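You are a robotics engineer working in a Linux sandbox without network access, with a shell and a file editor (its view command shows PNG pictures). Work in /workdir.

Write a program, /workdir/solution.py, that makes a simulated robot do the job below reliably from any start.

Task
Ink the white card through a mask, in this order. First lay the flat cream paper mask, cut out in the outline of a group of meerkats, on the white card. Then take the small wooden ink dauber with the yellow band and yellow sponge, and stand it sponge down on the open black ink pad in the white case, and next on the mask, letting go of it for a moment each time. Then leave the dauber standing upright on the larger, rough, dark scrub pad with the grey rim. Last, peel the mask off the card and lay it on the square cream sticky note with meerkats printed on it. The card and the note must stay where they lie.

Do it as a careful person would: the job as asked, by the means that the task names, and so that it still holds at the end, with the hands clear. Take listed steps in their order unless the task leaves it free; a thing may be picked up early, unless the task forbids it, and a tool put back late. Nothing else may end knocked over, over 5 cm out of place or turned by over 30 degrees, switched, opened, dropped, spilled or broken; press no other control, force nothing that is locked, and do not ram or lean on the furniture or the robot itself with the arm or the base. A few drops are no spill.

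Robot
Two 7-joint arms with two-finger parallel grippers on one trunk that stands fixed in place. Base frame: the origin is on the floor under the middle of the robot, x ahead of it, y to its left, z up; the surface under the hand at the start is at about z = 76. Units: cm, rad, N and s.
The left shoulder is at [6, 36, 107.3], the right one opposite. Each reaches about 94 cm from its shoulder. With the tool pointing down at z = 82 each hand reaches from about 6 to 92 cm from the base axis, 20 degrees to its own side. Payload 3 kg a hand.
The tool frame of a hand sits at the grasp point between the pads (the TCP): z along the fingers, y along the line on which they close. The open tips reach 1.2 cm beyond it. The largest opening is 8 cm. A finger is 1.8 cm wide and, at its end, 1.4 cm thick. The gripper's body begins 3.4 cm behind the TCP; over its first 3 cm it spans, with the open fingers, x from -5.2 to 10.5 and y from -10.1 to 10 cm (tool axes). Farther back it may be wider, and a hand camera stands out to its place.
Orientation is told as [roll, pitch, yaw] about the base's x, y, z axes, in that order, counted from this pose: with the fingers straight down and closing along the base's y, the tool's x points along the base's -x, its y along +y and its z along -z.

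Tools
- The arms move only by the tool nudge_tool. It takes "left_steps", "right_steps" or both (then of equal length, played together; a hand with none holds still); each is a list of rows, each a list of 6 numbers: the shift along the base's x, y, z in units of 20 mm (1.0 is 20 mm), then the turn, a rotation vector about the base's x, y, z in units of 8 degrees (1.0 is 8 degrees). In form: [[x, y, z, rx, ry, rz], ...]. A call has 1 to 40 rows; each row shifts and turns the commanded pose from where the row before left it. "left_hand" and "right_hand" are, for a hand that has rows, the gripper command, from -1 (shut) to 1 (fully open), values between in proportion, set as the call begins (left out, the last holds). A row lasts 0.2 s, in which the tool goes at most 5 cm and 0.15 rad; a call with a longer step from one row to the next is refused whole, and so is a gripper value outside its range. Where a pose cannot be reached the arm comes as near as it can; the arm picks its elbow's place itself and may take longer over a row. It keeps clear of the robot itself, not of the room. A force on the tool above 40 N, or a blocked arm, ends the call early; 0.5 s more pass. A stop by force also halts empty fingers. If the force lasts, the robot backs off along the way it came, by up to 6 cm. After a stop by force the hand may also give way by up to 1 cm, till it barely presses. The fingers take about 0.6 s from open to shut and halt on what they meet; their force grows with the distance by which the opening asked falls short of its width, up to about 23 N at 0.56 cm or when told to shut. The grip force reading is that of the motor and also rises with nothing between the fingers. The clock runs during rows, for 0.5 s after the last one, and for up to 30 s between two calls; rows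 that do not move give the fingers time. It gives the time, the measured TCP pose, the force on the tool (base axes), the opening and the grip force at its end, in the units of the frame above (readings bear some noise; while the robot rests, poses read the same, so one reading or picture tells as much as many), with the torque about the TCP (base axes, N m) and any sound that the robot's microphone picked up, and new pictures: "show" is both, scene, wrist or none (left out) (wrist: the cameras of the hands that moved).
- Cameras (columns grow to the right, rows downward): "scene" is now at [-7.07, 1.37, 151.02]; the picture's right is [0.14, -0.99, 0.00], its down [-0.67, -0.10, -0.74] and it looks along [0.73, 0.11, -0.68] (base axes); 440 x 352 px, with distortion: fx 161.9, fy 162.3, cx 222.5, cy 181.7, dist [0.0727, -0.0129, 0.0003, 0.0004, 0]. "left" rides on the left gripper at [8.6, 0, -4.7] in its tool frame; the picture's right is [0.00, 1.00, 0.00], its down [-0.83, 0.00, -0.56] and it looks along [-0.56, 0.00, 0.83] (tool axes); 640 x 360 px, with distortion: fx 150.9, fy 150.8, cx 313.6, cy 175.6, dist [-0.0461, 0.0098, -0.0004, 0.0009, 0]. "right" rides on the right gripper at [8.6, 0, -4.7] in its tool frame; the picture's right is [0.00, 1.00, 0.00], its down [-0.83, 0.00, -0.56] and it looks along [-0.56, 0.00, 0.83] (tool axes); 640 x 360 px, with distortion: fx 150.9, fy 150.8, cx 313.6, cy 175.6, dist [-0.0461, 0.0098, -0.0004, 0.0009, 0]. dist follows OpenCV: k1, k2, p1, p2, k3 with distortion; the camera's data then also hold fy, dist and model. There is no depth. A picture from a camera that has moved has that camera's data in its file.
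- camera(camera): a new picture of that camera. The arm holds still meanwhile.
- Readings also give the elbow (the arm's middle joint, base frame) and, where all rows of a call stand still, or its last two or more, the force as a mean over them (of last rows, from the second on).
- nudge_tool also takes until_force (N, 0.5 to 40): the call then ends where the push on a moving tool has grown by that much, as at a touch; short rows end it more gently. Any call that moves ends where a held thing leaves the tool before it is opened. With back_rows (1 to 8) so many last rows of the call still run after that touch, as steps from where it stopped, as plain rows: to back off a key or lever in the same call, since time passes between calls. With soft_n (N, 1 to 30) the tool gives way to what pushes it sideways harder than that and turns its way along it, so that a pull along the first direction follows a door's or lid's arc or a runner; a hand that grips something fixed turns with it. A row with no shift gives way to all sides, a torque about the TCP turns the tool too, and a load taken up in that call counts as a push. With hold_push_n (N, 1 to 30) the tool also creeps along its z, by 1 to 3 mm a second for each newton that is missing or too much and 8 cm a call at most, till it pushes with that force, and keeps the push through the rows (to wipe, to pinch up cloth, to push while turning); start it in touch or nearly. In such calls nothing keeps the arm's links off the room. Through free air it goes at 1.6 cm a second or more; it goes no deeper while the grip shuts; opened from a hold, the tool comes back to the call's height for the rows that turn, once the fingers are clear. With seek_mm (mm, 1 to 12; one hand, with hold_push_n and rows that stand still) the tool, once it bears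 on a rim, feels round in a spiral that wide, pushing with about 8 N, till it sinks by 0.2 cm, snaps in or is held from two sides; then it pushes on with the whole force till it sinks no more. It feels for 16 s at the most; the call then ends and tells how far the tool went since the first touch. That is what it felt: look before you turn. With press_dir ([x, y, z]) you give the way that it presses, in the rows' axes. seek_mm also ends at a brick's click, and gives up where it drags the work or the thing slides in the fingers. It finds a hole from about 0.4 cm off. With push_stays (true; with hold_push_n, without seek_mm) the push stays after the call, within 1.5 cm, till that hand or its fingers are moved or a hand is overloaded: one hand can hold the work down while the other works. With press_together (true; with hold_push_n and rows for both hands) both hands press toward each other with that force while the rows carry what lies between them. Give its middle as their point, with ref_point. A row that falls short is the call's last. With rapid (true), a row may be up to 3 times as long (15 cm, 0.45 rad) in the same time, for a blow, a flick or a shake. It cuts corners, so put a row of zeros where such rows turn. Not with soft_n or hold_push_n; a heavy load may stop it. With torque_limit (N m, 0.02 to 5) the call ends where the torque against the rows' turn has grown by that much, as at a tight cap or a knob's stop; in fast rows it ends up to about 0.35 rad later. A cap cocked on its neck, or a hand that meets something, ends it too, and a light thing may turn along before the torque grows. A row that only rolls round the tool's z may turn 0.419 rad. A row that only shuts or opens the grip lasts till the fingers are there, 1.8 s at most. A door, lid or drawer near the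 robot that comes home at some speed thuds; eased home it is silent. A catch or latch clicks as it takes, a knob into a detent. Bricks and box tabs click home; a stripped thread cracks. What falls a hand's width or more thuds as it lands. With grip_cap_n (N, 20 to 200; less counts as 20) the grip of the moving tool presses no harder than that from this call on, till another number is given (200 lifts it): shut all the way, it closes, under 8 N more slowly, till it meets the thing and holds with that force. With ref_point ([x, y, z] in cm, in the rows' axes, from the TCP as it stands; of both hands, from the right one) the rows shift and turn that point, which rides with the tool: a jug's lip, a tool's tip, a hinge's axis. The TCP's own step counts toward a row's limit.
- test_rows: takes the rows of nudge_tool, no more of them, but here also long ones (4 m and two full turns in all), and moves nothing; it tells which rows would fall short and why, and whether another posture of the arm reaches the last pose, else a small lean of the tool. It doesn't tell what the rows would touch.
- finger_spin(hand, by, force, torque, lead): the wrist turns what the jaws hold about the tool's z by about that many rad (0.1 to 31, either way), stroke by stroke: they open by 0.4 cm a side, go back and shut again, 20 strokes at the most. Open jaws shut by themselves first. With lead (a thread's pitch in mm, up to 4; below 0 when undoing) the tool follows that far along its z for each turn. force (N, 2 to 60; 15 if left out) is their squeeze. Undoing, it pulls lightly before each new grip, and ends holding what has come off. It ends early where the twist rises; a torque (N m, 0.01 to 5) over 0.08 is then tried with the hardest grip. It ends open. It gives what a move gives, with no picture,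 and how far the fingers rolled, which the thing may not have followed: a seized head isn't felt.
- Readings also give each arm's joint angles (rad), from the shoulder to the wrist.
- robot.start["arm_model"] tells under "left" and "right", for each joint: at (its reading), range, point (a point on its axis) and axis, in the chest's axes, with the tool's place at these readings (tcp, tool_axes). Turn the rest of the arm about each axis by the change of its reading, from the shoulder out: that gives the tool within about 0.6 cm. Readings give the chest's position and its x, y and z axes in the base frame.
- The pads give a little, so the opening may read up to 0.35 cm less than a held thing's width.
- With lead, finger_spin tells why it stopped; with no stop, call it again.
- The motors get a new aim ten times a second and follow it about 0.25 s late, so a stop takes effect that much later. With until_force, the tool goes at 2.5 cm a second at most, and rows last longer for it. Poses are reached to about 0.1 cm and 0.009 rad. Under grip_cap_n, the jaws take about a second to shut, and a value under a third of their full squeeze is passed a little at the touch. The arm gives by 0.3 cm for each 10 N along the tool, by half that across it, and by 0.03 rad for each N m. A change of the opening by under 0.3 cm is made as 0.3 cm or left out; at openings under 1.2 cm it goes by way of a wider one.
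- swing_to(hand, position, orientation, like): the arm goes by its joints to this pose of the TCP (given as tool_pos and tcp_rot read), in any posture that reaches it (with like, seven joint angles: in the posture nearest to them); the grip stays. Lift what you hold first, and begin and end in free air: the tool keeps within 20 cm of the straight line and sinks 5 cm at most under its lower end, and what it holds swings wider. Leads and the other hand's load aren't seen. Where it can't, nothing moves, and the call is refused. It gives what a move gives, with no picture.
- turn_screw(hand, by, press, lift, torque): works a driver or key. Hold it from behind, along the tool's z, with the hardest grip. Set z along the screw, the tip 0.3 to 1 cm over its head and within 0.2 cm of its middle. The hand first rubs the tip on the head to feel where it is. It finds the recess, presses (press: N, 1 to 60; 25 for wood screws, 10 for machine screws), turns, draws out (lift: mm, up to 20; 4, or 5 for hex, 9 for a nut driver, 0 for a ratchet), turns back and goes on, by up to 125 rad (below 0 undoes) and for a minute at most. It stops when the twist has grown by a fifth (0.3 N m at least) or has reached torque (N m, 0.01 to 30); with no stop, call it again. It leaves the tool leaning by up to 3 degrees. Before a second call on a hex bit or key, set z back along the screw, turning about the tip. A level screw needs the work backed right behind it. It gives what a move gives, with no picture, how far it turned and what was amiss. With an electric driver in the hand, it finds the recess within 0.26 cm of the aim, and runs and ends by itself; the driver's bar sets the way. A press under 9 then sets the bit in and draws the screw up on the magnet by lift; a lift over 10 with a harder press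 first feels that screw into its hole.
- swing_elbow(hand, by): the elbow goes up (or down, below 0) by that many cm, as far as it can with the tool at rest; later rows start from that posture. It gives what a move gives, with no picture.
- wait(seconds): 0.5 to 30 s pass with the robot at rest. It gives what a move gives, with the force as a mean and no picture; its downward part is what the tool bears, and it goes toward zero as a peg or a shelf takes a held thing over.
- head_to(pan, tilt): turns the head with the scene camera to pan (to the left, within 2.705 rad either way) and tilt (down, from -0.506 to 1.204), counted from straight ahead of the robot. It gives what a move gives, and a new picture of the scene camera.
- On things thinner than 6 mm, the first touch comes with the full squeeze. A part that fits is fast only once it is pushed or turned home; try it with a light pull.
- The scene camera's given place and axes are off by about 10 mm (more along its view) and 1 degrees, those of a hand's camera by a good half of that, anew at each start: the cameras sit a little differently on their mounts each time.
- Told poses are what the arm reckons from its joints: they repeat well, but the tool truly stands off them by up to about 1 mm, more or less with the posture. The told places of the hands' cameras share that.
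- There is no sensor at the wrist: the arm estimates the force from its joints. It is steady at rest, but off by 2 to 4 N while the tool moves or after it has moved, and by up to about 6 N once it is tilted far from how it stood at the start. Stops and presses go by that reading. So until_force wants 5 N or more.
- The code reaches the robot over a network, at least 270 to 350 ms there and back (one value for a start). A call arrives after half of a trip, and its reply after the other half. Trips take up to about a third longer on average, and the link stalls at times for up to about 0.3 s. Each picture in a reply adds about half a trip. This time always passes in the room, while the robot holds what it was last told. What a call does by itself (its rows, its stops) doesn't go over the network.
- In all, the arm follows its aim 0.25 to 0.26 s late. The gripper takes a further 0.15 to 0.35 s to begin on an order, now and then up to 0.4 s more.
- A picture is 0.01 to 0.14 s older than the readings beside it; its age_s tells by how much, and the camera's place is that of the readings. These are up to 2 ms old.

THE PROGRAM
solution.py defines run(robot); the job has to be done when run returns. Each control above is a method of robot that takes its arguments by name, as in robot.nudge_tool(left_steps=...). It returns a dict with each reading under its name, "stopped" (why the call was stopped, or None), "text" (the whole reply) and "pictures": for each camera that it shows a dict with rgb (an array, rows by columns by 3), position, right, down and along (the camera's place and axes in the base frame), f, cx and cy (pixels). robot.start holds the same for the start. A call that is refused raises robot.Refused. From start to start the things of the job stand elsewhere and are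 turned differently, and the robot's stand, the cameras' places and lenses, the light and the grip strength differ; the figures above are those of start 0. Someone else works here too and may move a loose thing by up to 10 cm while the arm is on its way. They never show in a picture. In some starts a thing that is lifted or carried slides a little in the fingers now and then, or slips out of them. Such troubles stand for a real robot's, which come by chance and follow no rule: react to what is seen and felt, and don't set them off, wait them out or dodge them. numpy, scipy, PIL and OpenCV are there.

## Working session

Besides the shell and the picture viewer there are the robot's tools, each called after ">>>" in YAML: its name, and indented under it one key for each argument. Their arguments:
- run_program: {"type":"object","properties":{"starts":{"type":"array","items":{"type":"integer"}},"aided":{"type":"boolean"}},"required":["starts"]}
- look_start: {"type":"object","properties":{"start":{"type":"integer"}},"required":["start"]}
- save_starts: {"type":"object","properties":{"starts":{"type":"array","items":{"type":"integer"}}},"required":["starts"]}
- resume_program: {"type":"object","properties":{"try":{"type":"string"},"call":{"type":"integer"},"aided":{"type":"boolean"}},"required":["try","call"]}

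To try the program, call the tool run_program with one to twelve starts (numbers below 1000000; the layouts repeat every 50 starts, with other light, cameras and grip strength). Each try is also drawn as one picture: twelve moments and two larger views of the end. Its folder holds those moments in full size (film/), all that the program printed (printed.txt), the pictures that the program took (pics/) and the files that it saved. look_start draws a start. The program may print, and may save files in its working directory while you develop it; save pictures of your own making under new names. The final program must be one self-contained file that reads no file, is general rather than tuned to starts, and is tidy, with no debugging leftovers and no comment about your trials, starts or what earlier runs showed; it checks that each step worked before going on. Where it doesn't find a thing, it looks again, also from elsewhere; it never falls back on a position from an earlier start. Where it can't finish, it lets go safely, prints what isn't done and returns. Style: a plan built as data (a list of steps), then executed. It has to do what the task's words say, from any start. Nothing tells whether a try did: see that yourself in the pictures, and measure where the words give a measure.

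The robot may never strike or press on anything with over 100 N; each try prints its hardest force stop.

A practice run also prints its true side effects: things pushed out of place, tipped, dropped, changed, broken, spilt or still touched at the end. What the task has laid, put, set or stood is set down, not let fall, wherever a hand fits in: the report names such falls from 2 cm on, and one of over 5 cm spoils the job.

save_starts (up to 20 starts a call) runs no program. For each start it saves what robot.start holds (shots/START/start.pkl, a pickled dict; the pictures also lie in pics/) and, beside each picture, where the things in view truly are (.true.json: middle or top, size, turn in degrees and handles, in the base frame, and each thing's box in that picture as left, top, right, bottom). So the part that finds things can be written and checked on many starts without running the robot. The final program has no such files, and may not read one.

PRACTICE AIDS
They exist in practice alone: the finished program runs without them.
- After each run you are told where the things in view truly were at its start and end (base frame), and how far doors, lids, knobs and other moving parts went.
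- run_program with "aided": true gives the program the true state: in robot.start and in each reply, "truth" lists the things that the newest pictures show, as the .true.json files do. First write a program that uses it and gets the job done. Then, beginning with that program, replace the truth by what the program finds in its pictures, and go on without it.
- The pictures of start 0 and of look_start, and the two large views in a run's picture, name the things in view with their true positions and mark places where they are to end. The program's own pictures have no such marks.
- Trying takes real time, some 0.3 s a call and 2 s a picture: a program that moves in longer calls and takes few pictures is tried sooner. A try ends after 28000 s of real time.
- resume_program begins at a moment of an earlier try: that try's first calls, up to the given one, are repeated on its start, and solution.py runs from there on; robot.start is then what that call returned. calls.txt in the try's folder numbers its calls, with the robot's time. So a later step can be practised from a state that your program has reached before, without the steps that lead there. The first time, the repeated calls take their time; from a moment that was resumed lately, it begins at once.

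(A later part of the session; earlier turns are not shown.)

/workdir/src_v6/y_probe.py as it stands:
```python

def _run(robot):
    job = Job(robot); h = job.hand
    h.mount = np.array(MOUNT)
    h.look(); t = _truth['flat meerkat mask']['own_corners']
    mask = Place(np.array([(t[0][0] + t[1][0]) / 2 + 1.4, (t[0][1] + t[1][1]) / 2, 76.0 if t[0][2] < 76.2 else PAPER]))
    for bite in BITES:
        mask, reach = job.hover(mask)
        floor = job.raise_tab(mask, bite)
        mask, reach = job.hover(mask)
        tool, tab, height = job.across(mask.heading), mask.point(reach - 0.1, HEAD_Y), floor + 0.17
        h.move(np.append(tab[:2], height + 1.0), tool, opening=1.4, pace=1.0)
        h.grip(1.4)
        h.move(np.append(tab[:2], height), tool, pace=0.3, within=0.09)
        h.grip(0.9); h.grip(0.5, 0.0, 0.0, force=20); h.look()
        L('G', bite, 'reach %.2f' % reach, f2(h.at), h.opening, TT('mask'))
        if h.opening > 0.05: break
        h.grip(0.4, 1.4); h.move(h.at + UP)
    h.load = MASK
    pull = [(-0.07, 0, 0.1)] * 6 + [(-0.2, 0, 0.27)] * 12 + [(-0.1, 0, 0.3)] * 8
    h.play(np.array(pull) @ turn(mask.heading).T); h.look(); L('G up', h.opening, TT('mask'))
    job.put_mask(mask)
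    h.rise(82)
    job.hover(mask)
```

```bash
cd /workdir/src; cat d_job.py
```

```text
# ---------------------------------------------------------------- the job

# Close looks at a thing: how far beyond it, to its side and above it the hand stands, and the
# camera's quarter turns inward.
FLAT_LOOKS = ((3, 0, 7.5, 1), (3, 0, 11.5, 1), (3, 3, 9, 1), (2, -3, 10, 1), (3, 0, 7.5, 1))
DAUBER_LOOKS = ((0, 0, 8.5, 1), (4, 2, 10, 1), (2, 0, 10, 0), (1, -3, 11, 1), (4, 3, 13, 0))
# Where a hand searches: x, y counted outward, z and the quarter turns.
OVERVIEW = ((62, 16, 100, 0), (38, 22, 100, 0), (34, -2, 98, 0), (31, 12, 102, 1), (35, 28, 102, 1),
            (36, 44, 100, 1), (50, 38, 100, 0), (74, 20, 96, 0), (60, -12, 98, 0))
LOW_SWEEP = tuple((x, y, 91, 1) for x in (62, 48, 74) for y in (4, 16, -10, 28))
SEARCH_SHIFTS = ((0, 0, 0), (5, -6, 0), (-3, -3, 3), (3, 0, 5))     # one for each new search
# Grips on an awkwardly fallen dauber: how far toward its upper end, the quarter turns from closing
# across it, the opening, and how far above the ground the fingertips may have stopped.
AWKWARD_GRIPS = ((1.7, 0, 3.4, 1.1), (0, 1, 6.6, 1.1), (-1.7, 0, 3.4, 1.1), (0, 0, 3.4, 3.0))
# Tries at the mask: how much of its head has to be turned up, how far a fingertip bites in if it
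# isn't, the fingertips' gap above the ground, and the least opening that shows a sound pinch.
MASK_GRIPS = ((0.25, 0.12, 0.17, 0.05), (0.7, 0.2, 0.17, 0.05), (0.7, 0.05, 0.1, 0.05),
              (0.9, 0.3, 0.17, 0.03), (0.9, 0.15, 0.03, 0.0))
LEAN = 0.35                     # toward the camera, as far as that still clears the low things
BACK_LEAN = -0.7                # the other way, for work that is close to the shoulder


def mask_contrast(z):
    """The cream mask is bluer than the table's wood and less blue than paper."""
    return 0.2 if z < PAPER - 0.1 else -0.08


class Job:
    def __init__(self, robot):
        self.hand, self.helper = Hand(robot, "right"), Hand(robot, "left")
        self.paper_cameras = ["right", "left"]
        self.grasp = self.view = None
        self.seen, self.misses = {}, collections.Counter()

    def use(self, side):
        """Work with this hand from now on, with the other out of its way."""
        if self.hand.side != side:
            self.hand, self.helper = self.helper, self.hand
        self.helper.park()
        if self.hand.mount is None:
            self.calibrate()

    def calibrate(self):
        """Find the camera's true mount from the fingertips, and the colour of the wood."""
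        hand, mounts = self.hand, []
        for x, y, z in ((32, 12, 88), (38, 28, 88), (40, 0, 87), (38, 42, 90)):
            hand.travel(np.array([x, y * hand.outward, z]), facing(0))
            for opening in (8.0, 6.0, 4.0):
                hand.grip(opening)
                view = hand.look()
                mounts += [mount for mount in [find_mount(view)] if mount is not None]
            agreeing = [mount for mount in mounts
                        if np.linalg.norm((mount - np.median(mounts, 0))[:3]) < 0.15]
            if len(agreeing) >= 3:
                hand.mount = np.mean(agreeing, 0)
                hand.wood = float(np.median(view.layers["yellow"][:130]))
                return
        raise Setback(f"the {hand.side} camera does not show its fingertips clearly")

    # ------------------------------------------------------------ finding things

    def lies_on(self, point, patch, margin):
        """Whether a point is at least `margin` inside a patch, as that was last seen."""
        inside = np.array(patch.size) / 2 - margin
        return patch.name in self.seen and all(abs(self.seen[patch.name].own(point)[:2]) < inside)

    def ground(self, point):
        """The height of what lies under a point."""
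        under = [patch.z for patch in PATCHES.values() if self.lies_on(point, patch, -0.5)]
        return max(under, default=TABLE)

    def spot(self, name, view, around, radius):
        """The thing's place in this view, if it shows there well enough."""
        if name == MASK:
            places = [find_mask(view, z, mask_contrast(z), around, radius) for z in (TABLE, PAPER)]
            places, enough = [p for p in places if not self.lies_on(p.at, NOTE, 0)], 0.8
        elif name == DAUBER:
            places, enough = [find_dauber(view, self.hand.wood, self.ground, around, radius)], 0.82
        else:
            places, enough = [find_patch(view, PATCHES[name], around, radius)], 0.47
        return max((p for p in places if p.score >= enough), key=score_of, default=None)

    def inspect(self, name, guess):
        """Look closely where the thing is thought to be, following it if it is near by."""
        hand = self.hand
        looks = list(DAUBER_LOOKS if name == DAUBER else FLAT_LOOKS)
        for _ in range(len(looks) + 2):
            beyond, aside, above, quarters = looks[0]
            stand = Place(guess.at, quarters * hand.yaw).point(beyond, aside * hand.outward, above)
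            self.view = hand.look_from(stand, quarters * hand.yaw)
            place = self.spot(name, self.view, guess.at, 14)
            if place is None:
                looks.pop(0)
                if not looks:
                    break
            elif place.distance(guess) < 2.5:
                self.seen[name] = place
                return place
            guess = place or guess
        return None

    def guesses(self, name):
        """Places worth a close look: where the thing was last, then what a search turns up."""
        hand = self.hand
        if name in self.seen:
            yield self.seen[name]
        for *stand, quarters in LOW_SWEEP if name in PAPERS else OVERVIEW:
            x, y, z = np.add(stand, SEARCH_SHIFTS[self.misses[name] % len(SEARCH_SHIFTS)])
            view = hand.look_from((x, y * hand.outward, z), quarters * hand.yaw)
            place = self.spot(name, view, hand.at, 1.2 * (z - TABLE) + 5)
            if place:
                yield place

    def search(self, name):
        return next(filter(None, (self.inspect(name, guess) for guess in self.guesses(name))), None)

    def search_paper(self, name):
        """White paper can dazzle a camera: the hand that fails at it gives way to the other."""
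        worker = self.hand.side
        try:
            for side in tuple(self.paper_cameras):
                self.use(side)
                place = self.search(name)
                if place:
                    return place
                self.paper_cameras.reverse()
            return None
        finally:
            self.use(worker)

    def locate(self, name):
        place = self.search_paper(name) if name in PAPERS else self.search(name)
        if place is None:
            self.misses[name] += 1
            raise Impasse(f"the {name} is not to be seen")
        return place

    # ------------------------------------------------------------ the dauber

    def in_the_way(self, place):
        """Whether the hand would hit a dauber at this place when it handles the mask."""
        x, y = self.seen[MASK].own(place.at)[:2]
        return -12.5 < x < 15 and -13.5 < y < 11.5

    def spare_spot(self):
        """A bare piece of table near the dauber, within easy reach and out of the way."""
        hand = self.hand
        spots = [Place(np.array([x, y * hand.outward, TABLE]))
                 for x in (32, 38, 44, 50) for y in range(-14, 41, 6)]
        for spot in sorted(spots, key=self.seen[DAUBER].distance):
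            cramped = hand.bearing(spot.at)[0] < ROOMY + 3
            if cramped or self.in_the_way(spot) or self.ground(spot.at) > TABLE:
                continue
            view = hand.look_from(Place(spot.at, hand.yaw).point(3, 0, 11.5), hand.yaw)
            values, seen = view.sample("yellow", spot.point(*lattice(3.4, 3.4, 0.2)))
            if seen.all() and np.abs(ndimage.uniform_filter(values, 5) - hand.wood).max() < 0.09:
                return spot
        raise Setback("there is no free spot for the dauber")

    def back_lean(self, *places):
        """The lean with which the hand can work at all these places."""
        return BACK_LEAN * any(self.hand.bearing(place.at)[0] < CRAMPED for place in places)

    def hold(self, lean, height):
        """Note how the dauber is held: by the hand's lean and height when it is to be put down."""
        self.hand.load, self.grasp = DAUBER, (lean, height)

    def set_down(self, foot, leeway=0.8):
        """Press the dauber down firmly enough for ink to pass, let go of it and draw back."""
        hand, (lean, height) = self.hand, self.grasp
        tool = hand.stance(foot, lean)
        hand.arrive(foot + (height + 1.6) * UP, tool)
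        hand.touch(1.6 + leeway)
        hand.press(10, 16)
        hand.play([0.125 * UP] * 2)
        hand.release(hand.opening + 0.8, min(hand.opening + 3.2, 8.0))
        self.seen[DAUBER] = Place(foot)
        hand.move(hand.at - 3.0 * tool[:, 2], pace=1.0)
        hand.rise(foot[2] + 8.5)

    def straddle(self, point, tool, opening, short=1.1):
        """Lower the open fingers round a fallen dauber; tells whether they got down beside it."""
        hand = self.hand
        if not hand.travel(point + 4.4 * UP, tool, opening):
            return False
        hand.touch(point[2] + 3.6 - TABLE, ease=0.2)
        return hand.at[2] - FINGER_TIP - 0.2 < point[2] + short

    def free_dauber(self):
        """Lay a dauber that has fallen in an awkward place on the bare table."""
        hand, spot = self.hand, self.spare_spot()
        for along, quarters, opening, short in AWKWARD_GRIPS:
            dauber = self.locate(DAUBER)
            point = (dauber.reversed() if dauber.slope < 0 else dauber).along(along)
            lean = self.back_lean(dauber)
            easy = hand.yaw_of(hand.stance(point, lean))
            tool = facing(wrap(dauber.heading + quarters * math.pi / 2, easy, math.pi), lean)
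            if not self.straddle(point, tool, opening, short):
                continue
            hand.grip(opening - 0.8, 0.0)
            if hand.opening > 0.9:
                self.hold(lean, hand.at[2] - dauber.at[2])
                self.set_down(spot.at)
                return self.locate(DAUBER)
        raise Setback("the fingers do not get round the dauber")

    def take_fallen_dauber(self, dauber):
        """Grip the band from a lean; the sponge's end, should that be met instead, is thicker."""
        hand = self.hand
        for way in (dauber, dauber.reversed()):
            band = way.along(DAUBER_BAND - DAUBER_MIDDLE + 0.25)
            tool = facing(way.heading + math.pi, LEAN)
            if abs(way.slope) > 0.15 or not self.straddle(band, tool, 3.6):
                break
            hand.grip(2.6, 0.0)
            if 1.4 < hand.opening < 1.93:
                self.hold(LEAN - math.pi / 2, DAUBER_BAND + 0.3)
                return True
            hand.grip(3.6)
        return False

    def take_dauber(self, goal):
        """Grip the dauber in such a way that it can be stood at the goal."""
        hand, dauber = self.hand, self.locate(DAUBER)
        if dauber.fallen:
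            if not (self.take_fallen_dauber(dauber) or self.take_fallen_dauber(self.free_dauber())):
                raise Setback("the fingers do not get hold of the fallen dauber")
            return
        lean = self.back_lean(dauber, goal)
        tool = hand.stance(dauber.at, lean)
        hand.arrive(dauber.at + 7.0 * UP, tool, 5.0)
        hand.grip(5.0)
        hand.move(dauber.at + DAUBER_GRIP * UP, tool, pace=0.75)
        hand.grip(2.6, 0.0)
        if not 1.0 < hand.opening < 2.4:
            hand.grip(5.0)
            raise Setback("the fingers missed the dauber")
        self.hold(lean, hand.at[2] - dauber.at[2])

    def stand_dauber(self, target):
        """Stand the dauber on a thing, let go of it and see that it stands there."""
        goal = self.spare_spot() if target == SPARE_SPOT else self.locate(target)
        self.take_dauber(goal)
        if target != SPARE_SPOT:
            goal = self.locate(target)
        foot = self.hand.within_reach(goal.point(*INK_SPOT) if target == MASK else goal.at)
        with self.card_held_down(foot):
            self.set_down(foot)
        if not self.stands_on(target, foot):
            raise Setback(f"the dauber does not stand on the {target}")

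    def stands_on(self, target, foot=None):
        """Whether the dauber is seen upright well inside a pad, or else close to `foot`."""
        dauber = self.locate(DAUBER)
        if target in PATCHES:
            self.locate(target)
            return not dauber.fallen and self.lies_on(dauber.at, PATCHES[target], 1.5)
        return not dauber.fallen and dauber.distance(Place(foot)) < 1.3

    def keep_dauber_on(self, pad):
        if not self.stands_on(pad):
            self.stand_dauber(pad)

    # ------------------------------------------------------------ the mask

    @staticmethod
    def across(heading, dip=0.0):
        """The tool with its fingers closing along a heading; `dip` lowers the finger ahead."""
        dipped = Rotation.from_rotvec(dip * turn(heading)[:, 1]).as_matrix()
        return dipped @ facing(heading + math.pi / 2)

    def hover(self, mask):
        """The mask's exact place and its head's reach, from between the open fingers."""
        hand, contrast = self.hand, mask_contrast(mask.at[2])
        hand.move(mask.point(0.75, HEAD_Y, 4.0), self.across(mask.heading), 4.8, pace=1.5)
        view = hand.look()
        exact = fit_mask(view, contrast, mask)
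        if exact.score < 0.8 or exact.distance(mask) > 1.5:
            raise Setback("the mask is not where it was seen")
        self.seen[MASK] = exact
        return exact, head_reach(view, contrast, exact)

    def raise_tab(self, mask, fold):
        """Catch the head's edge with the far fingertip, and sweep it up and back from `fold` on."""
        hand = self.hand
        start = mask.point(HEAD_TIP + 0.4 - hand.opening / 2, HEAD_Y, FINGER_TIP + 0.55)
        hand.move(start, self.across(mask.heading, 0.008), pace=1.0, within=0.15)
        hand.touch(1.5)
        run_up = mask.own(hand.at)[0] + hand.opening / 2 - fold
        sweep = [(-run_up / 4, 0, 0)] * 4 + [(-0.08, 0, 0.05)] * 2 + [(-0.07, 0, 0.07)] * 4
        floor = hand.at[2]
        hand.play(np.array(sweep) @ turn(mask.heading).T)
        hand.play(np.array([(0.15, 0, 0)] * 2 + [(0, 0, 0.5)] * 2) @ turn(mask.heading).T)
        return floor

    def pinch_tab(self, mask, reach, height, least):
        """Pinch the tab by its faces; lets go again if the fingers have only nipped its tip."""
        hand, tool = self.hand, self.across(mask.heading)
        tab = mask.point(reach - 0.1, HEAD_Y)
        hand.move(np.append(tab[:2], height + 1.0), tool, opening=1.4, pace=1.0)
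        hand.grip(1.4)
        hand.move(np.append(tab[:2], height), tool, pace=0.3, within=0.09)
        hand.grip(0.9)
        hand.grip(0.5, 0.0, 0.0, force=20)
        if hand.opening >= least:
            return True
        hand.grip(0.4, 1.4)
        hand.move(hand.at + UP, pace=0.5)
        return False

    def peel(self, mask):
        """Peel the mask back over its base; tells whether it is gone from where it lay."""
        hand = self.hand
        hand.load = MASK
        pull = [(-0.07, 0, 0.1)] * 6 + [(-0.2, 0, 0.27)] * 12 + [(-0.1, 0, 0.3)] * 8
        hand.play(np.array(pull) @ turn(mask.heading).T)
        if fit_mask(hand.look(), mask_contrast(mask.at[2]), mask).score >= 0.75:
            hand.load = None
        return hand.load == MASK

    @contextlib.contextmanager
    def card_held_down(self, work):
        """The card slides at a touch: for work on it, the other hand leans far back and presses
        its corner down. That leaves room to work there, but none for a close look."""
        if not self.lies_on(work, CARD, 0):
            yield
            return
        hand, helper, card = self.hand, self.helper, self.seen[CARD.name]
        aside = card.point(-3, 9 * hand.outward, 8.5)
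        hand.travel(aside, hand.tool)
        try:
            near_finger_low = Rotation.from_euler("y", -0.04).as_matrix()
            tool = near_finger_low @ facing(-helper.yaw, -0.83)
            helper.arrive(card.point(*CARD_CORNER, 2.5), tool, 1.2)
            helper.touch(1.8, pace=0.06)
            helper.press(6, 6, stays=True)
            yield
        finally:
            try:
                hand.rise(CRUISE - 1)
                hand.move(aside, pace=2.0, within=1.0)
            finally:
                helper.park()

    def take_mask(self):
        hand, mask = self.hand, self.locate(MASK)
        floor = mask.at[2] + FINGER_TIP + 0.05
        with self.card_held_down(mask.at):
            hand.travel(mask.point(0.75, HEAD_Y, 4.0), self.across(mask.heading), 4.8)
            for tab, bite, gap, least in MASK_GRIPS:
                mask, reach = self.hover(mask)
                if HEAD_TIP - reach < tab:
                    floor = self.raise_tab(mask, min(HEAD_TIP - bite, reach + 0.08))
                    mask, reach = self.hover(mask)
                if HEAD_TIP - reach < 0.25:
                    continue
                if self.pinch_tab(mask, reach, floor + gap, least) and self.peel(mask):
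                    return
        raise Setback("the mask does not come up")

    def put_mask(self, goal):
        """Set the hanging mask's base down and swing the tab about it to just over the paper."""
        hand = self.hand
        angles, lengths = np.radians(np.linspace(53, 7.5, 13)), np.linspace(3.28, 3.48, 13)
        arc = goal.point(MASK_BASE + lengths * np.cos(angles), HEAD_Y,
                         FINGER_TIP + lengths * np.sin(angles))
        hand.arrive(arc[0] + 1.5 * UP, self.across(goal.heading))
        hand.move(arc[0], pace=0.4, within=0.25)
        hand.play(np.diff(arc, axis=0))
        hand.release(0.4, 1.0, 3.0)
        self.seen[MASK] = goal

    def make_room(self):
        """Stand the dauber aside if it is in the way at the mask."""
        self.locate(MASK)
        if self.in_the_way(self.locate(DAUBER)):
            self.stand_dauber(SPARE_SPOT)

    def mask_to_card(self):
        self.locate(CARD.name)
        self.take_mask()
        card = self.locate(CARD.name)
        with self.card_held_down(card.at):
            self.put_mask(Place(card.point(*CARD_SPOT), card.heading))
        if not self.lies_on(self.locate(MASK).at, CARD, 3.0):
            raise Setback("the mask does not lie on the card")

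    def ink_mask(self):
        """Take the dauber straight from the ink pad to the mask, which has to lie on the card."""
        self.keep_dauber_on(INK_PAD.name)
        self.locate(CARD.name)
        if not self.lies_on(self.locate(MASK).at, CARD, 2.0):
            self.mask_to_card()
        self.stand_dauber(MASK)

    def mask_to_note(self):
        """The mask is the note's own colour, so it is its blot of ink that shows it there."""
        note = self.locate(NOTE.name)
        bare = shading(self.view, Place(note.point(NOTE_FLAT, 0), note.heading))
        self.locate(CARD.name)
        self.take_mask()
        note = self.locate(NOTE.name)
        goal = Place(note.point(NOTE_FLAT, 0), note.heading)
        self.put_mask(goal)
        self.locate(NOTE.name)
        if (shading(self.view, goal) - bare).max() < 0.1:
            raise Setback("the mask does not lie on the note")

    def let_go(self):
        """Set down what a hand still holds, and bring the hand up."""
        hand = self.hand
        if hand.load == MASK:
            self.put_mask(self.seen[MASK])
        elif hand.load == DAUBER:
            self.set_down(self.seen[DAUBER].at, leeway=3.0)
        hand.rise(CRUISE + 3)


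@dataclass(frozen=True)
class Step:
    text: str
    side: str
    action: object
    arguments: tuple = ()
    patience: int = 20


PLAN = [
    Step("make room round the mask", "right", Job.make_room),
    Step("lay the mask on the card", "right", Job.mask_to_card),
    Step("stand the dauber on the ink pad", "right", Job.stand_dauber, (INK_PAD.name,)),
    Step("stand the dauber on the mask", "right", Job.ink_mask),
    Step("leave the dauber on the scrub pad", "left", Job.stand_dauber, (SCRUB_PAD.name,)),
    Step("lay the mask on the sticky note", "right", Job.mask_to_note),
    Step("see that the dauber still stands", "left", Job.keep_dauber_on, (SCRUB_PAD.name,)),
]


def carry_out(job, step):
    patience = step.patience
    while patience > 0:
        try:
            job.let_go()
            job.use(step.side)
            step.action(job, *step.arguments)
            return True
        except Setback as setback:
            print(f"{step.text}: {setback}")
            patience -= setback.cost
            if isinstance(setback, Slip):
                job.seen[setback.thing] = Place(setback.point)
    with contextlib.suppress(Setback):
        job.let_go()
    return False


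def run(robot):
    job = Job(robot)
    for number, step in enumerate(PLAN):
        if not carry_out(job, step):
            print("Not done:", "; ".join(left.text for left in PLAN[number:]))
            break
    for hand in (job.hand, job.helper):
        with contextlib.suppress(Setback):
            hand.park()
```

```bash
cd /workdir/src; cat c_hand.py
```

```text
# ---------------------------------------------------------------- moving

def facing(yaw, lean=0.0):
    """The tool with its fingers down, turned by `yaw` and leaning over to its camera's side."""
    return turn(yaw) @ FINGERS_DOWN @ Rotation.from_euler("y", -lean).as_matrix()


class Hand:
    """One arm with its gripper and its camera."""

    def __init__(self, robot, side):
        self.robot, self.side, self.reply = robot, side, robot.start
        self.outward = 1 if side == "left" else -1
        self.yaw = -self.outward * math.pi / 2      # at work the camera looks in from outside
        self.mount = self.wood = self.load = None

    @property
    def at(self):
        return np.array(self.reply[self.side + "_tool_pos"], float)

    @property
    def tool(self):
        angles = self.reply[self.side + "_tcp_rot"]
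        return Rotation.from_euler("xyz", angles).as_matrix() @ FINGERS_DOWN

    @property
    def opening(self):
        return float(self.reply[self.side + "_gripper_width"])

    def yaw_of(self, tool):
        """A tool's yaw, counted within the one full turn that the wrist allows."""
        return wrap(math.atan2(-tool[0, 1], tool[1, 1]), -self.outward * math.pi / 3)

    def look(self):
        self.play([np.zeros(3)], show="wrist")
        picture = self.reply["pictures"][self.side]
        return View(picture, self.at, self.tool, self.opening, self.mount)

    def bearing(self, point):
        """A point's distance and direction from the shoulder's axis."""
        x, y = point[0] - 6.0, point[1] - 36.0 * self.outward
        return math.hypot(x, y), math.atan2(y, x)

    def within_reach(self, point, least=0.0):
        """The nearest point that is neither too far from the shoulder nor nearer than `least`."""
        distance, direction = self.bearing(point)
        return point + (np.clip(distance, least, REACH) - distance) * turn(direction)[:, 0]

    def stance(self, point, lean=0.0):
        """The tool for work at a point; near the shoulder a lean puts the wrist beyond it."""
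        if not lean:
            return facing(self.yaw)
        distance, direction = self.bearing(point)
        return facing(direction if distance < ROOMY else -self.yaw, lean)

    def command(self, control, **options):
        """Call a control that moves this arm, and heed a slip or a stop that was not asked for."""
        try:
            self.reply = control(**options)
        except self.robot.Refused as refusal:
            raise Refusal(f"a move was refused: {refusal}") from refusal
        stop = self.reply["stopped"] or ""
        if self.load and "left the tool" in stop or self.load == DAUBER and self.opening < 0.8:
            thing, self.load = self.load, None
            raise Slip(thing, np.append(self.at[:2], TABLE))
        if stop and "until_force" not in options:
            raise Setback(f"the {self.side} hand was {stop}")

    def play(self, shifts, spin=(0, 0, 0), opening=None, **options):
        """Run one row for each shift, sharing out the rotation vector `spin` among them."""
        share = np.asarray(spin) / len(shifts) / math.radians(8)
        options[self.side + "_steps"] = [[*map(float, np.asarray(shift) / 2), *map(float, share)]
                                         for shift in shifts]
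        if opening is not None:
            options[self.side + "_hand"] = opening / 4 - 1
        self.command(self.robot.nudge_tool, **options)

    def is_at(self, point, tool, within):
        askew = Rotation.from_matrix(tool @ self.tool.T).magnitude()
        return np.linalg.norm(point - self.at) < within and askew < 0.1

    def move(self, to, tool=None, opening=None, pace=4.0, within=0.3):
        """Go straight to a pose, at most `pace` cm a row; tells whether the hand got there."""
        tool = self.tool if tool is None else tool
        for share in (1.0, 0.7, 0.7):
            shift = share * (to - self.at)
            spin = share * Rotation.from_matrix(tool @ self.tool.T).as_rotvec()
            rows = math.ceil(max(np.linalg.norm(shift) / pace, np.linalg.norm(spin) / 0.13, 2))
            rows = min(rows, 40)
            self.play([shift / rows] * rows, spin, opening)
            if self.is_at(to, tool, within):
                return True
        return False

    def rise(self, height):
        if self.at[2] < height - 0.3:
            self.move(np.append(self.at[:2], height), pace=1.5, within=1.0)

    def untwist(self):
        """Bring the elbow back over the arm if work near the shoulder has swung it aside."""
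        if abs(self.reply[self.side + "_joint angles"][2]) < 0.7:
            return
        self.rise(CRUISE + (3 if self.load else 7))
        shoulder = -self.outward * self.bearing(self.at)[1]
        wrist = shoulder + self.outward * self.yaw_of(self.tool)
        with contextlib.suppress(Refusal):
            self.command(self.robot.swing_to, hand=self.side, position=self.at.tolist(),
                         orientation=self.reply[self.side + "_tcp_rot"],
                         like=[shoulder, 0.0, 0.0, 2.4, 0.0, 0.8, wrist])

    def travel(self, to, tool, opening=None):
        """Go to a pose over the top of everything on the table, turning only where the arm has
        room for it; tells whether the hand got there."""
        self.rise(CRUISE)
        over = np.append(to[:2], max(to[2], CRUISE))
        start, end = self.within_reach(self.at, ROOMY), self.within_reach(over, ROOMY)
        first, last = self.yaw_of(self.tool), self.yaw_of(tool)
        shares = np.linspace(0, 1, math.ceil(abs(last - first) / 2.0) + 1)[1:-1]
        turning = [(start + share * (end - start), facing(first + share * (last - first)))
                   for share in shares]
        for point, pose in [(start, self.tool), *turning, (end, tool), (over, tool)]:
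            if not self.is_at(point, pose, 1.0):
                self.move(point, pose, opening, 2.5 if self.load else 4.0, within=1.0)
            if point is start:
                self.untwist()
        return self.is_at(over, tool, 1.0) and (
            to[2] >= CRUISE or self.move(to, tool, opening, pace=1.5))

    def arrive(self, to, tool, opening=None):
        if not self.travel(to, tool, opening):
            raise Setback(f"the {self.side} hand does not reach {np.round(to, 1)}")

    def grip(self, *openings, force=200):
        for opening in openings:
            self.play([np.zeros(3)] * 4, opening=opening, grip_cap_n=force)

    def release(self, *openings):
        self.load = None
        self.grip(*openings)

    def touch(self, depth, ease=0.0, pace=0.125):
        """Sink until something is felt, then ease off upward."""
        rows = min(math.ceil(depth / pace), 38)
        self.play([-depth / rows * UP] * rows + [np.zeros(3)] * 2, until_force=5)
        if not self.reply["stopped"]:
            raise Setback(f"the {self.side} hand felt nothing under it")
        if ease:
            self.play([ease / 2 * UP] * 2)

    def press(self, force, rows, stays=False):
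        """For some rows, creep down to a push of this force and keep it up."""
        self.play([np.zeros(3)] * rows, hold_push_n=force, press_dir=[0, 0, -1], push_stays=stays)

    def look_from(self, point, yaw):
        self.travel(self.within_reach(np.array(point, float), CRAMPED), facing(yaw))
        return self.look()

    def park(self):
        self.travel(np.array([42, 38 * self.outward, 100]), facing(0))
```

```bash
cd /workdir/src; cat b_vision.py; cat z_dev.py; cat y_rim.py; cat y_probe.py; cat ../dev/ed.py; cat ../dev/sm.sh; ls ../dev; ls .. | head -50
```

```text
# ---------------------------------------------------------------- seeing

class View:
    """A hand camera's picture together with the geometry that it was taken in."""

    def __init__(self, picture, tcp, tool, opening, mount):
        self.picture, self.tcp, self.tool, self.opening = picture, tcp, tool, opening
        red, green, blue = np.moveaxis(picture["rgb"].astype(np.float32) + 6.0, -1, 0)
        self.layers = {"light": np.log((red + green + blue) / 3), "blue": np.log(blue / red),
                       "yellow": np.log(np.minimum(red, green) / blue)}
        self.set_mount(mount)

    def set_mount(self, mount):
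        """Put the camera at a place in the tool frame, with a roll about its line of sight."""
        if mount is None:
            mount = np.append((self.picture["position"] - self.tcp) @ self.tool, 0.0)
        told = np.array([self.picture[axis] for axis in ("right", "down", "along")], float)
        self.mount, self.eye = mount, self.tcp + self.tool @ mount[:3]
        self.axes = turn(mount[3]) @ told

    def project(self, points):
        lens = self.picture
        ray = (np.asarray(points, float) - self.eye) @ self.axes.T
        depth = np.maximum(ray[..., 2], 1e-3)
        x, y = ray[..., 0] / depth, ray[..., 1] / depth
        k1, k2, p1, p2, k3 = lens["dist"]
        r2 = np.minimum(x * x + y * y, 9.0)
        radial = 1 + r2 * (k1 + r2 * (k2 + r2 * k3))
        u = lens["f"] * (x * radial + 2 * p1 * x * y + p2 * (r2 + 2 * x * x)) + lens["cx"]
        v = lens["fy"] * (y * radial + p1 * (r2 + 2 * y * y) + 2 * p2 * x * y) + lens["cy"]
        return np.stack([u, v], -1)

    def unproject(self, pixel, z):
        """The point at height z that shows at this pixel."""
        lens = self.picture
        matrix = np.array([[lens["f"], 0, lens["cx"]], [0, lens["fy"], lens["cy"]], [0, 0, 1]])
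        flat = cv2.undistortPoints(np.array([[pixel]], float), matrix, np.asarray(lens["dist"]))
        ray = np.append(flat.ravel(), 1.0) @ self.axes
        return self.eye + ray * (z - self.eye[2]) / min(ray[2], -1e-3)

    def pad_marks(self):
        """For each finger pad, the column of its inner side and the row of its tip."""
        half = self.opening / 2
        return np.array([(self.project(self.tcp + self.tool @ [-0.9, side * half, 0.6])[0],
                          self.project(self.tcp + self.tool @ [0.9, side * (half + 0.5), 0.92])[1])
                         for side in (-1, 1)])

    def clear(self, pixels):
        """Which pixels lie in the picture and are not hidden by the hand."""
        (left, tip), (right, _) = self.pad_marks()
        u, v = pixels[..., 0], pixels[..., 1]
        outside = np.maximum(left - u, u - right)
        lowest = np.where(outside < -4, tip + 45, tip - 4 + np.clip(outside - 35, 0, 45))
        return (u > 1) & (u < self.picture["rgb"].shape[1] - 2) & (v > 1) & (v < lowest)

    def sample(self, layer, points):
        """A layer's values at these points, and whether each of them is in sight."""
        pixels = self.project(points)
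        values = ndimage.map_coordinates(self.layers[layer], [pixels[..., 1], pixels[..., 0]],
                                         order=1, mode="nearest")
        return values, self.clear(pixels)


def lattice(half_x, half_y, step):
    return np.meshgrid(*(step * np.arange(-round(half / step), round(half / step) + 1)
                         for half in (half_x, half_y)), indexing="ij")


def edge_along(profile, start, way):
    """Where a brightness profile, followed out of a dark area near `start`, is half way up."""
    near = np.arange(start - 4, start + 5)
    steepest = near[np.argmax(way * np.gradient(profile)[near])]
    span = steepest + way * np.arange(-3, 4)
    rising = np.maximum.accumulate(profile[span])
    return float(np.interp((rising[0] + rising[-1]) / 2, rising, span))


def find_mount(view):
    """The camera's mount as the black finger pads show it, or None if they are not distinct."""
    grey = np.exp(view.layers["light"])
    dark = cv2.GaussianBlur(grey, (0, 0), 0.8) < 0.47 * np.percentile(grey[195:275, 230:400], 60)
    labels, count = ndimage.label(ndimage.binary_opening(dark, np.ones((7, 7))))
    blobs = [np.nonzero(labels == k) for k in range(1, count + 1)]
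    marks = []
    for side, (column, row) in zip((-1, 1), view.pad_marks()):
        near = [(v, u) for v, u in blobs if 250 < len(u) < 1400
                and math.hypot(u.mean() - column - 9 * side, v.mean() - row - 18) < 36]
        if len(near) != 1:
            return None
        v, u = near[0]
        inner = u.max() if side < 0 else u.min()
        tip = edge_along(grey[:, inner + side * np.arange(5, 13)].mean(1), v.min(), -1)
        marks.append((edge_along(grey[round(tip) + np.arange(10, 18)].mean(0), inner, -side), tip))

    def misfit(mount):
        view.set_mount(mount)
        return np.append(view.pad_marks() - marks, 15 * mount[3])

    return optimize.least_squares(misfit, view.mount).x


def find_patch(view, patch, around, radius):
    """The best place for a rectangle whose four sides all show the patch's contrast."""
    step, blur = 0.2, 0.25
    half = np.array(patch.size) / 2
    x, y = lattice(*[radius + np.hypot(*half) + 1] * 2, step)
    sides = np.round(half / step).astype(int)

    def best_at(heading):
        frame = Place(np.array([*around[:2], patch.z]), heading)
        values, seen = view.sample(patch.layer, frame.point(x, y))
        seen = ndimage.minimum_filter(seen, 5)
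        slopes = [ndimage.gaussian_filter(values, blur / step, order) * 3 * blur / step
                  / patch.contrast for order in ((1, 0), (0, 1))]
        weight = seen * np.exp(-(ndimage.maximum_filter(np.hypot(*slopes), 5) / 5) ** 2)
        support = []
        for axis, slope in enumerate(slopes):
            line = ndimage.uniform_filter1d(np.tanh(slope) * weight, 2 * sides[1 - axis], 1 - axis)
            support += [np.roll(line, sides[axis], axis), -np.roll(line, -sides[axis], axis)]
        score = (np.min(support, 0) + np.mean(support, 0)) / 2 * (np.hypot(x, y) <= radius)
        k = np.unravel_index(np.argmax(score), score.shape)
        return Place(frame.point(x[k], y[k]), heading, float(score[k]))

    period = math.pi / 2 if half[0] == half[1] else math.pi
    found = max(map(best_at, np.arange(-period / 2, period / 2, period / 30)), key=score_of)
    return max(map(best_at, found.heading + np.radians(np.arange(-3, 4))), key=score_of)


def score_of(place):
    return place.score


def mask_stencil(x, y, blur):
    """The mask's softened silhouette at points of its own frame, and the points near it."""
    step, half = 0.04, 150
    shape = np.zeros((2 * half + 1,) * 2, np.uint8)
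    cv2.fillPoly(shape, [np.round(MASK_OUTLINE[:, ::-1] / step + half).astype(np.int32)], 1)
    depth = (ndimage.distance_transform_edt(shape) - ndimage.distance_transform_edt(1 - shape))
    depth = ndimage.map_coordinates(depth * step, [x / step + half, y / step + half],
                                    order=1, mode="nearest")
    return 0.5 + 0.5 * np.tanh(depth / blur), depth > -0.9


def find_mask(view, z, contrast, around, radius):
    """The mask lying flat at height z, where it is bluer than its ground by about `contrast`."""
    step = 0.2
    frame = Place(np.array([*around[:2], z]))
    x, y = lattice(radius + 5, radius + 5, step)
    values, seen = view.sample("blue", frame.point(x, y))
    values, seen = (values / contrast).astype(np.float32), seen.astype(np.float32)
    headings = np.radians(np.arange(-180, 180, 12))
    tx, ty = lattice(5, 5, step)
    cos, sin = np.cos(headings)[:, None, None], np.sin(headings)[:, None, None]
    best = Place(frame.at, 0.0, -1.0)
    for heading, shape, near in zip(headings, *mask_stencil(cos * tx + sin * ty,
                                                            cos * ty - sin * tx, 0.25)):
        mean = (near / near.sum()).astype(np.float32)
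        pattern = (mean * (shape - shape[near].mean()) / shape[near].std()).astype(np.float32)
        spread = cv2.filter2D(values ** 2, -1, mean) - cv2.filter2D(values, -1, mean) ** 2
        score = cv2.filter2D(values, -1, pattern) / np.sqrt(np.maximum(spread, 0) + 0.02)
        score *= (cv2.filter2D(seen, -1, mean) > 0.8) & (np.hypot(x, y) <= radius)
        k = np.unravel_index(np.argmax(score), score.shape)
        if score[k] > best.score:
            best = Place(frame.point(x[k], y[k]), heading, float(score[k]))
    return fit_mask(view, contrast, best) if best.score > 0.5 else best


def fit_mask(view, contrast, guess):
    """Refine the mask's place on its outline, leaving out the head, which may be turned up."""
    x, y = lattice(4.0, 4.4, 0.08)
    shape, near = mask_stencil(x, y, 0.15)
    near &= (x < 1.8) & view.sample("blue", guess.point(x, y))[1]
    if near.sum() < 2000:
        return Place(guess.at, guess.heading, 0.0)
    x, y = x[near], y[near]
    terms = np.column_stack([shape[near], np.ones_like(x), x, y])
    solver = np.linalg.pinv(terms)

    def explain(change):
        place = Place(guess.point(change[0], change[1]), guess.heading + change[2] / 3)
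        values = view.sample("blue", place.point(x, y))[0] / contrast
        weights = solver @ values
        signal = max(weights[0], 0.0) * terms[:, 0].std()
        place.score = signal / math.sqrt(signal ** 2 + np.var(values - terms @ weights) + 0.005)
        return place

    simplex = np.vstack([np.zeros(3), 0.2 * np.eye(3)])
    fit = optimize.minimize(lambda change: -explain(change).score, simplex[0], method="Nelder-Mead",
                            options={"initial_simplex": simplex, "xatol": 0.004, "fatol": 1e-4})
    return explain(fit.x)


def head_reach(view, contrast, mask):
    """How far the head reaches along the mask's x: less than HEAD_TIP if it is turned up."""
    along = np.arange(0.8, 3.6, 0.02)
    x, y = np.meshgrid(along, HEAD_Y + np.linspace(-0.2, 0.2, 9), indexing="ij")
    profile = view.sample("blue", mask.point(x, y))[0].mean(1) / contrast
    level = (np.median(profile[along < 1.6]) + np.median(profile[along > 3.1])) / 2
    return float(along[0] + 0.02 * np.count_nonzero(profile > level))


def shading(view, place):
    """How dark print and ink make the paper round a place."""
    values = view.sample("light", place.point(*lattice(1.2, 2.4, 0.1)))[0]
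    return ndimage.gaussian_filter(np.percentile(values, 80) - values, 3)


def draw_dauber(view, foot, axis):
    """How yellow the dauber would show: a picture cut-out and its upper left pixel."""
    heights = np.arange(0.0, 5.01, 0.1)
    radii, shades = (np.interp(heights, DAUBER_PROFILE[:, 0], DAUBER_PROFILE[:, k]) for k in (1, 2))
    angles = np.linspace(0, 2 * math.pi, 20, endpoint=False)
    ring = np.column_stack([np.cos(angles), np.sin(angles)]) @ np.linalg.svd([axis])[2][1:]
    discs = view.project(foot + heights[:, None, None] * axis + radii[:, None, None] * ring)
    margin = 2 + 0.3 * np.ptp(discs[0], axis=0).max()
    corner = np.floor(discs.min((0, 1)) - margin).astype(int)
    size = np.minimum(np.ceil(discs.max((0, 1)) + margin).astype(int) - corner, 200)
    canvas = np.zeros(3 * size[::-1], np.float32)
    for k in np.argsort(heights * np.dot(view.eye - foot, axis)):
        outline = np.round((discs[k] - corner) * 3 + 1).astype(np.int32)
        cv2.fillConvexPoly(canvas, outline, float(shades[k]))
    small = cv2.resize(canvas, tuple(int(n) for n in size), interpolation=cv2.INTER_AREA)
    return cv2.GaussianBlur(small, (0, 0), 1.0), corner


def match_dauber(view, yellow, place):
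    """Slide the drawn dauber over the picture near a place; gives the place where it fits best."""
    axis = place.along(1) - place.at
    start = place.along(-DAUBER_MIDDLE) + DAUBER_RADIUS * UP if place.fallen else place.at
    foot, border, score = start, 220, 0.0
    padded = cv2.copyMakeBorder(yellow, *[border] * 4, cv2.BORDER_CONSTANT, value=0)
    for reach in (12, 3):
        band = view.project(foot + DAUBER_BAND * axis)
        if not view.clear(band):
            return replace(place, score=0.0)
        drawn, corner = draw_dauber(view, foot, axis)
        left, top = np.maximum(corner + border - reach, 0)
        height, width = np.array(drawn.shape) + 2 * reach
        window = padded[top:top + height, left:left + width]
        gain = cv2.matchTemplate(window, drawn, cv2.TM_CCOEFF) / (drawn.var() * drawn.size + 1e-6)
        scores = cv2.matchTemplate(window, drawn, cv2.TM_CCOEFF_NORMED) * np.clip(gain / 0.5, 0, 1)
        scores = cv2.resize(scores, None, fx=5, fy=5, interpolation=cv2.INTER_CUBIC)
        _, score, _, peak = cv2.minMaxLoc(scores)
        band = band + (np.array(peak) - 2) / 5 - reach
        foot = view.unproject(band, foot[2] + DAUBER_BAND * axis[2]) - DAUBER_BAND * axis
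    return replace(place, at=place.at + foot - start, score=float(score))


def yellow_spots(view, wood):
    """How much yellower than the table's wood each pixel is, up to 1, and where that peaks."""
    yellow = np.clip(view.layers["yellow"] - wood - 0.03, 0, None).astype(np.float32) / 0.3
    lit = np.clip((np.exp(view.layers["light"]) - 25) / 20, 0, 1)
    smooth = cv2.GaussianBlur(yellow * lit, (0, 0), 1.2)
    rows, columns = np.nonzero((smooth == ndimage.maximum_filter(smooth, 9)) & (smooth > 0.5))
    spots = np.column_stack([columns, rows]).astype(float)
    return np.minimum(yellow, 1) * lit, spots[view.clear(spots)]


def find_dauber(view, wood, ground, around, radius):
    """The dauber, standing or fallen; `ground` gives the height of what lies under a point."""
    yellow, spots = yellow_spots(view, wood)

    def under(spot, height):
        for z in (INK_PAD.z, SCRUB_PAD.z, PAPER, TABLE):
            point = view.unproject(spot, z + height) - height * UP
            if ground(point) >= z:
                break
        return point

    guesses = []
    for spot in spots:
        guesses.append(Place(under(spot, DAUBER_BAND)))
        end = under(spot, DAUBER_RADIUS)
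        for heading in np.radians(np.arange(0, 360, 20)):
            for drop in {0.0, end[2] - ground(Place(end, heading).point(-3.5, 0))}:
                lying = Place(end, heading, fallen=True, slope=math.asin(drop / 4))
                guesses.append(replace(lying, at=lying.along(DAUBER_MIDDLE - DAUBER_BAND)))
    best = max((match_dauber(view, yellow, guess) for guess in guesses
                if np.linalg.norm(guess.at[:2] - around[:2]) < radius),
               key=score_of, default=Place(around, score=0.0))
    variants = []
    if best.fallen:
        variants = [replace(way, heading=way.heading + change) for way in (best, best.reversed())
                    for change in np.radians(np.arange(-12, 13, 3))]
    elif 0.5 < best.score < 0.85:
        for heading, slope in itertools.product(np.radians(np.arange(0, 360, 30)), (0.12, 0.24)):
            askew = Place(best.at, heading, slope=slope)
            shift = best.along(DAUBER_BAND) - askew.along(DAUBER_BAND)
            variants.append(replace(askew, at=best.at + shift * (1, 1, 0)))
    return max([best, *(match_dauber(view, yellow, place) for place in variants)], key=score_of)


# ---- development wrapper
import pickle, builtins, time
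_log = open('log.txt', 'w'); _truth = {}; _rec = []; _n = [0]
def L(*a): _log.write(' '.join(str(x) for x in a) + '\n'); _log.flush()
def print(*a): L('!!', *a); builtins.print(*a)
def f2(v, d=2): return '[' + ','.join('%.*f' % (d, x) for x in np.ravel(v)) + ']'
_NM = {'mask': 'flat meerkat mask', 'white card': 'white stamped card', 'sticky note': 'stamped sticky note', 'dauber': 'yellow ink dauber', 'ink pad': 'black ink pad', 'scrub pad': 'stamp scrub pad'}
def TT(name):
    t = _truth.get(_NM[name])
    if not t: return ''
    if 'own_corners' in t: return 'T' + f2(t['centre'], 1) + f2(t['own_corners'], 1) + str(t['top_z'])
    return 'T' + f2(t['centre'], 1) + ' tilt ' + str(t.get('tilt'))
class _Robot:
    def __init__(s, r): s.r = r; s.start = r.start; s.Refused = r.Refused; s.note(r.start)
    def note(s, x):
        t = x.get('truth')
        if t:
            for y in (t.get('things', t) if isinstance(t, dict) else t): _truth[y['name']] = y
    def __getattr__(s, name):
        def call(**kw):
            x = getattr(s.r, name)(**kw); _n[0] += 1; s.note(x)
            if name in ('nudge_tool', 'swing_to'):
                h = kw.get('hand') or ('left' if 'left_steps' in kw else 'right')
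                L('  .%d t%.0f %s%s' % (_n[0], x['clock'], h[0], len(kw[h + '_steps']) if name == 'nudge_tool' else 'SWING'), f2(x[h + '_tool_pos']), f2(x[h + '_tcp_rot'], 3), 'F' + f2(x[h + '_contact_force'], 0), 'w%.2f g%.0f' % (x[h + '_gripper_width'], x[h + '_gripper_force']), 'q' + f2(x[h + '_joint angles'], 1), 'e' + f2(x[h + '_elbow'], 0), ('STOP ' + x['stopped']) if x['stopped'] else '', ('SOUND ' + str(x['sound'])) if x.get('sound') else '')
            return x
        return call
def _wrap(cls, name, say):
    f = getattr(cls, name)
    def g(s, *a, **k):
        r = f(s, *a, **k); say(s, a, r); return r
    setattr(cls, name, g)
def _look(s, a, v):
    _rec.append(dict(n=_n[0], cam=s.side, pic=v.picture, tcp=v.tcp, tool=v.tool, w=v.opening, mount=s.mount, wood=s.wood, truth={k: _truth.get(n) for k, n in _NM.items()}))
_wrap(Hand, 'look', _look)
def _P(p): return 'none' if p is None else '%s %.1f s%.2f%s' % (f2(p.at), math.degrees(p.heading), p.score, ' FALLEN' if p.fallen else '')
_wrap(Job, 'spot', lambda s, a, r: L('#%d spot' % _n[0], a[0], _P(r), TT(a[0])[:18] if a[0] != 'dauber' else TT(a[0])))
_wrap(Job, 'hover', lambda s, a, r: L('#%d hover' % _n[0], _P(r[0]), 'reach %.2f' % r[1], TT('mask')))
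_wrap(Job, 'calibrate', lambda s, a, r: L('#%d calib' % _n[0], f2(s.hand.mount), 'wood %.2f' % s.hand.wood))
_wrap(Job, 'take_mask', lambda s, a, r: L('#%d took' % _n[0], f2(s.hand.at), 'w%.2f' % s.hand.opening, TT('mask')))
_wrap(Job, 'raise_tab', lambda s, a, r: L('#%d tab' % _n[0], a[1], r))
_wrap(Job, 'pinch_tab', lambda s, a, r: L('#%d pinch' % _n[0], r, 'w%.2f' % s.hand.opening))
_wrap(Job, 'straddle', lambda s, a, r: L('#%d straddle' % _n[0], r, '%.2f' % (s.hand.at[2] - a[0][2])))
_wrap(Job, 'take_dauber', lambda s, a, r: L('#%d gripped' % _n[0], 'w%.2f' % s.hand.opening))
_sh = []; _shading = shading
def shading(*a): _sh.append(_shading(*a)); return _sh[-1]
_carry = carry_out
def carry_out(job, step):
    L('== %d' % _n[0], step.text); r = _carry(job, step); L('   ', TT('mask'), TT('white card')[:43], TT('dauber'), 'blot %.2f' % ((_sh[-1] - _sh[-2]).max() if len(_sh) > 1 else -1)); return r
_run = run
def run(robot):
    try: _run(_Robot(robot))
    finally: pickle.dump(_rec, open('rec.pkl', 'wb'))

def _drop(job, patch, k):
    hand = job.hand
    rng = np.random.default_rng(int(hand.robot.start['left_tool_pos'][0] * 100) + k)
    pad = job.locate(patch.name)
    dauber = job.locate(DAUBER)
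    if not dauber.fallen:
        p = np.array([40, 0, TABLE]) if hand.side == 'right' else np.array([40, -3, TABLE])
        p[1] = job.seen[MASK].at[1] + 12 * hand.outward
        job.take_dauber(Place(p))
        hand.arrive(p + 5.0 * UP, facing(hand.yaw, -0.7)); hand.release(4.0); hand.rise(CRUISE + 2)
        job.seen[DAUBER] = Place(p); dauber = job.locate(DAUBER)
    tool = facing(wrap(dauber.heading, hand.yaw, math.pi))
    job.straddle(dauber.at, tool, 3.2); hand.grip(0.0); hand.load = DAUBER; job.grasp = (0, 1.6)
    half = np.array(patch.size) / 2 + 0.5 + (rng.uniform(0.4, 1.3) if k % 3 < 2 else 1.1)
    for _ in range(99):
        u = rng.uniform(-0.6, 0.6); s = rng.choice([-1, 1]); ax = rng.random() < 0.5
        p = pad.point(s * half[0], u * half[1]) if ax else pad.point(u * half[0], s * half[1])
        if np.dot(p - pad.at, job.seen[MASK].at + [14, 0, 0] - pad.at) > 0 and 36 < hand.bearing(p)[0] < 75: break
    heading = pad.heading + (0 if ax else math.pi / 2) + (rng.uniform(-0.7, 0.7) if k % 3 < 2 else math.pi / 2)
    yaw = wrap(heading, hand.yaw + (k % 2 - 0.5) * 2, math.pi)
    hand.arrive(np.append(p[:2], patch.z + 1.75), facing(yaw))
    hand.release(2.0, 3.0); hand.rise(CRUISE + 2)
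    job.seen[DAUBER] = Place(np.append(p[:2], TABLE))
    job.hand.look(); L('DROPPED', f2(p), TT('dauber'))
def _rim(patch, side, n):
    out = [Step('mask', 'right', Job.make_room)]
    for k in range(n):
        out += [Step('drop', side, _drop, (patch, k), 3), Step('recover', side, Job.stand_dauber, (patch.name,), 5)]
    return out
_run2 = run
def run(robot):
    global PLAN
    PLAN = _rim(SCRUB_PAD, 'left', 6) if _WHICH == 0 else _rim(INK_PAD, 'right', 6)
    _run2(robot)
_WHICH = 1

def _st(h):
    h.look(); d = _truth['yellow ink dauber']; c = np.array(_truth['white stamped card']['own_corners'])[:, :2]; m = np.array(_truth['flat meerkat mask']['own_corners'])[:2, :2].mean(0)
    return np.array(d['centre']) - h.at, d['tilt'], h.opening, c, m
def _set_down(self, foot, leeway=0.8):
    hand, (lean, height) = self.hand, self.grasp
    tool = hand.stance(foot, lean)
    hand.arrive(foot + (height + 1.6) * UP, tool); s = [_st(hand)]
    hand.touch(1.6 + leeway); s.append(_st(hand))
    hand.press(10, 16); s.append(_st(hand))
    hand.play([0.125 * UP] * 2)
    hand.release(hand.opening + 0.8, min(hand.opening + 3.2, 8.0)); s.append(_st(hand))
    self.seen[DAUBER] = Place(foot)
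    hand.move(hand.at - 3.0 * tool[:, 2], pace=1.0)
    hand.rise(foot[2] + 8.5)
    L('G', DAUBER_GRIP, ' | '.join('%s t%d w%.2f c%.1f m%.1f' % (f2(x[0], 1), x[1], x[2], np.abs(x[3] - s[0][3]).max(), np.abs(x[4] - s[0][4]).max()) for x in s))
Job.set_down = _set_down
def _go(job, g):
    global DAUBER_GRIP
    DAUBER_GRIP = g
    if MASK not in job.seen: job.locate(INK_PAD.name); job.locate(CARD.name); job.locate(MASK)
    job.take_dauber(job.seen[MASK]); goal = job.locate(MASK); job.locate(CARD.name)
    foot = goal.point(-0.3, -0.35)
    with job.card_held_down(foot): job.set_down(foot)
PLAN = [Step('go', 'right', _go, (g,), 3) for g in (2.75, 4.0) * 7]
import re
def sub(path, old, new):
    path='/workdir/src/'+path; s=open(path).read()
    assert s.count(old)==1, (path, s.count(old), old)
    open(path,'w').write(s.replace(old,new))
a,b,c,d,z='a_head.py','b_vision.py','c_hand.py','d_job.py','z_dev.py'
#!/bin/bash
# sm.sh RUN : short summary of every start of a run
cd /workdir
for d in runs/$1_*; do echo "## $d $(grep -c '^  \.' $d/log.txt) calls; none-looks $(grep -c 'spot.* none' $d/log.txt); tabs $(grep -c '^#.* tab ' $d/log.txt); swings $(grep -c SWING $d/log.txt); took $(grep -o 'took.* w[0-9.]*' $d/log.txt | grep -o 'w.*' | tr '\n' ' '); $(grep -o 'blot.*' $d/log.txt | tail -1)"; grep -E '^!!' $d/log.txt | cut -c1-${2:-150}; grep -E 'STOP|SOUND' $d/log.txt | grep -v 'force on the tool.*changed' | grep -v 'left the tool'| cut -c1-240; done
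c1.py
cb.py
cov.py
data.py
drift.py
e1.py
e10.py
e11.py
e12.py
e13.py
e14.py
e15.py
e16.py
e17.py
e18.py
e2.py
e3.py
e4.py
e5.py
e6.py
e7.py
e8.py
e9.py
ed.py
end.py
expo.py
f1.py
f2.py
f3.py
fd.py
from.sh
g1.py
g2.py
g3.py
g4.py
g5.py
geo.py
hang.py
ink.py
inkoff.py
j.py
last.sh
lg.sh
lib.py
mk.sh
mont.py
moved.py
mv2.py
nb.py
rr.py
sat.py
slips.py
sm.sh
t1.py
t10.py
t11.py
t12.py
t2.py
t3.py
t4.py
t5.py
t5r.py
t6.py
t7.py
t8.py
t9.py
v0.py
vt.py
x.py
dev
layouts.txt
pics
runs
shots
solution.py
src
src_v1
src_v2
src_v3
src_v4
src_v5
src_v6
start0
tl.py
```

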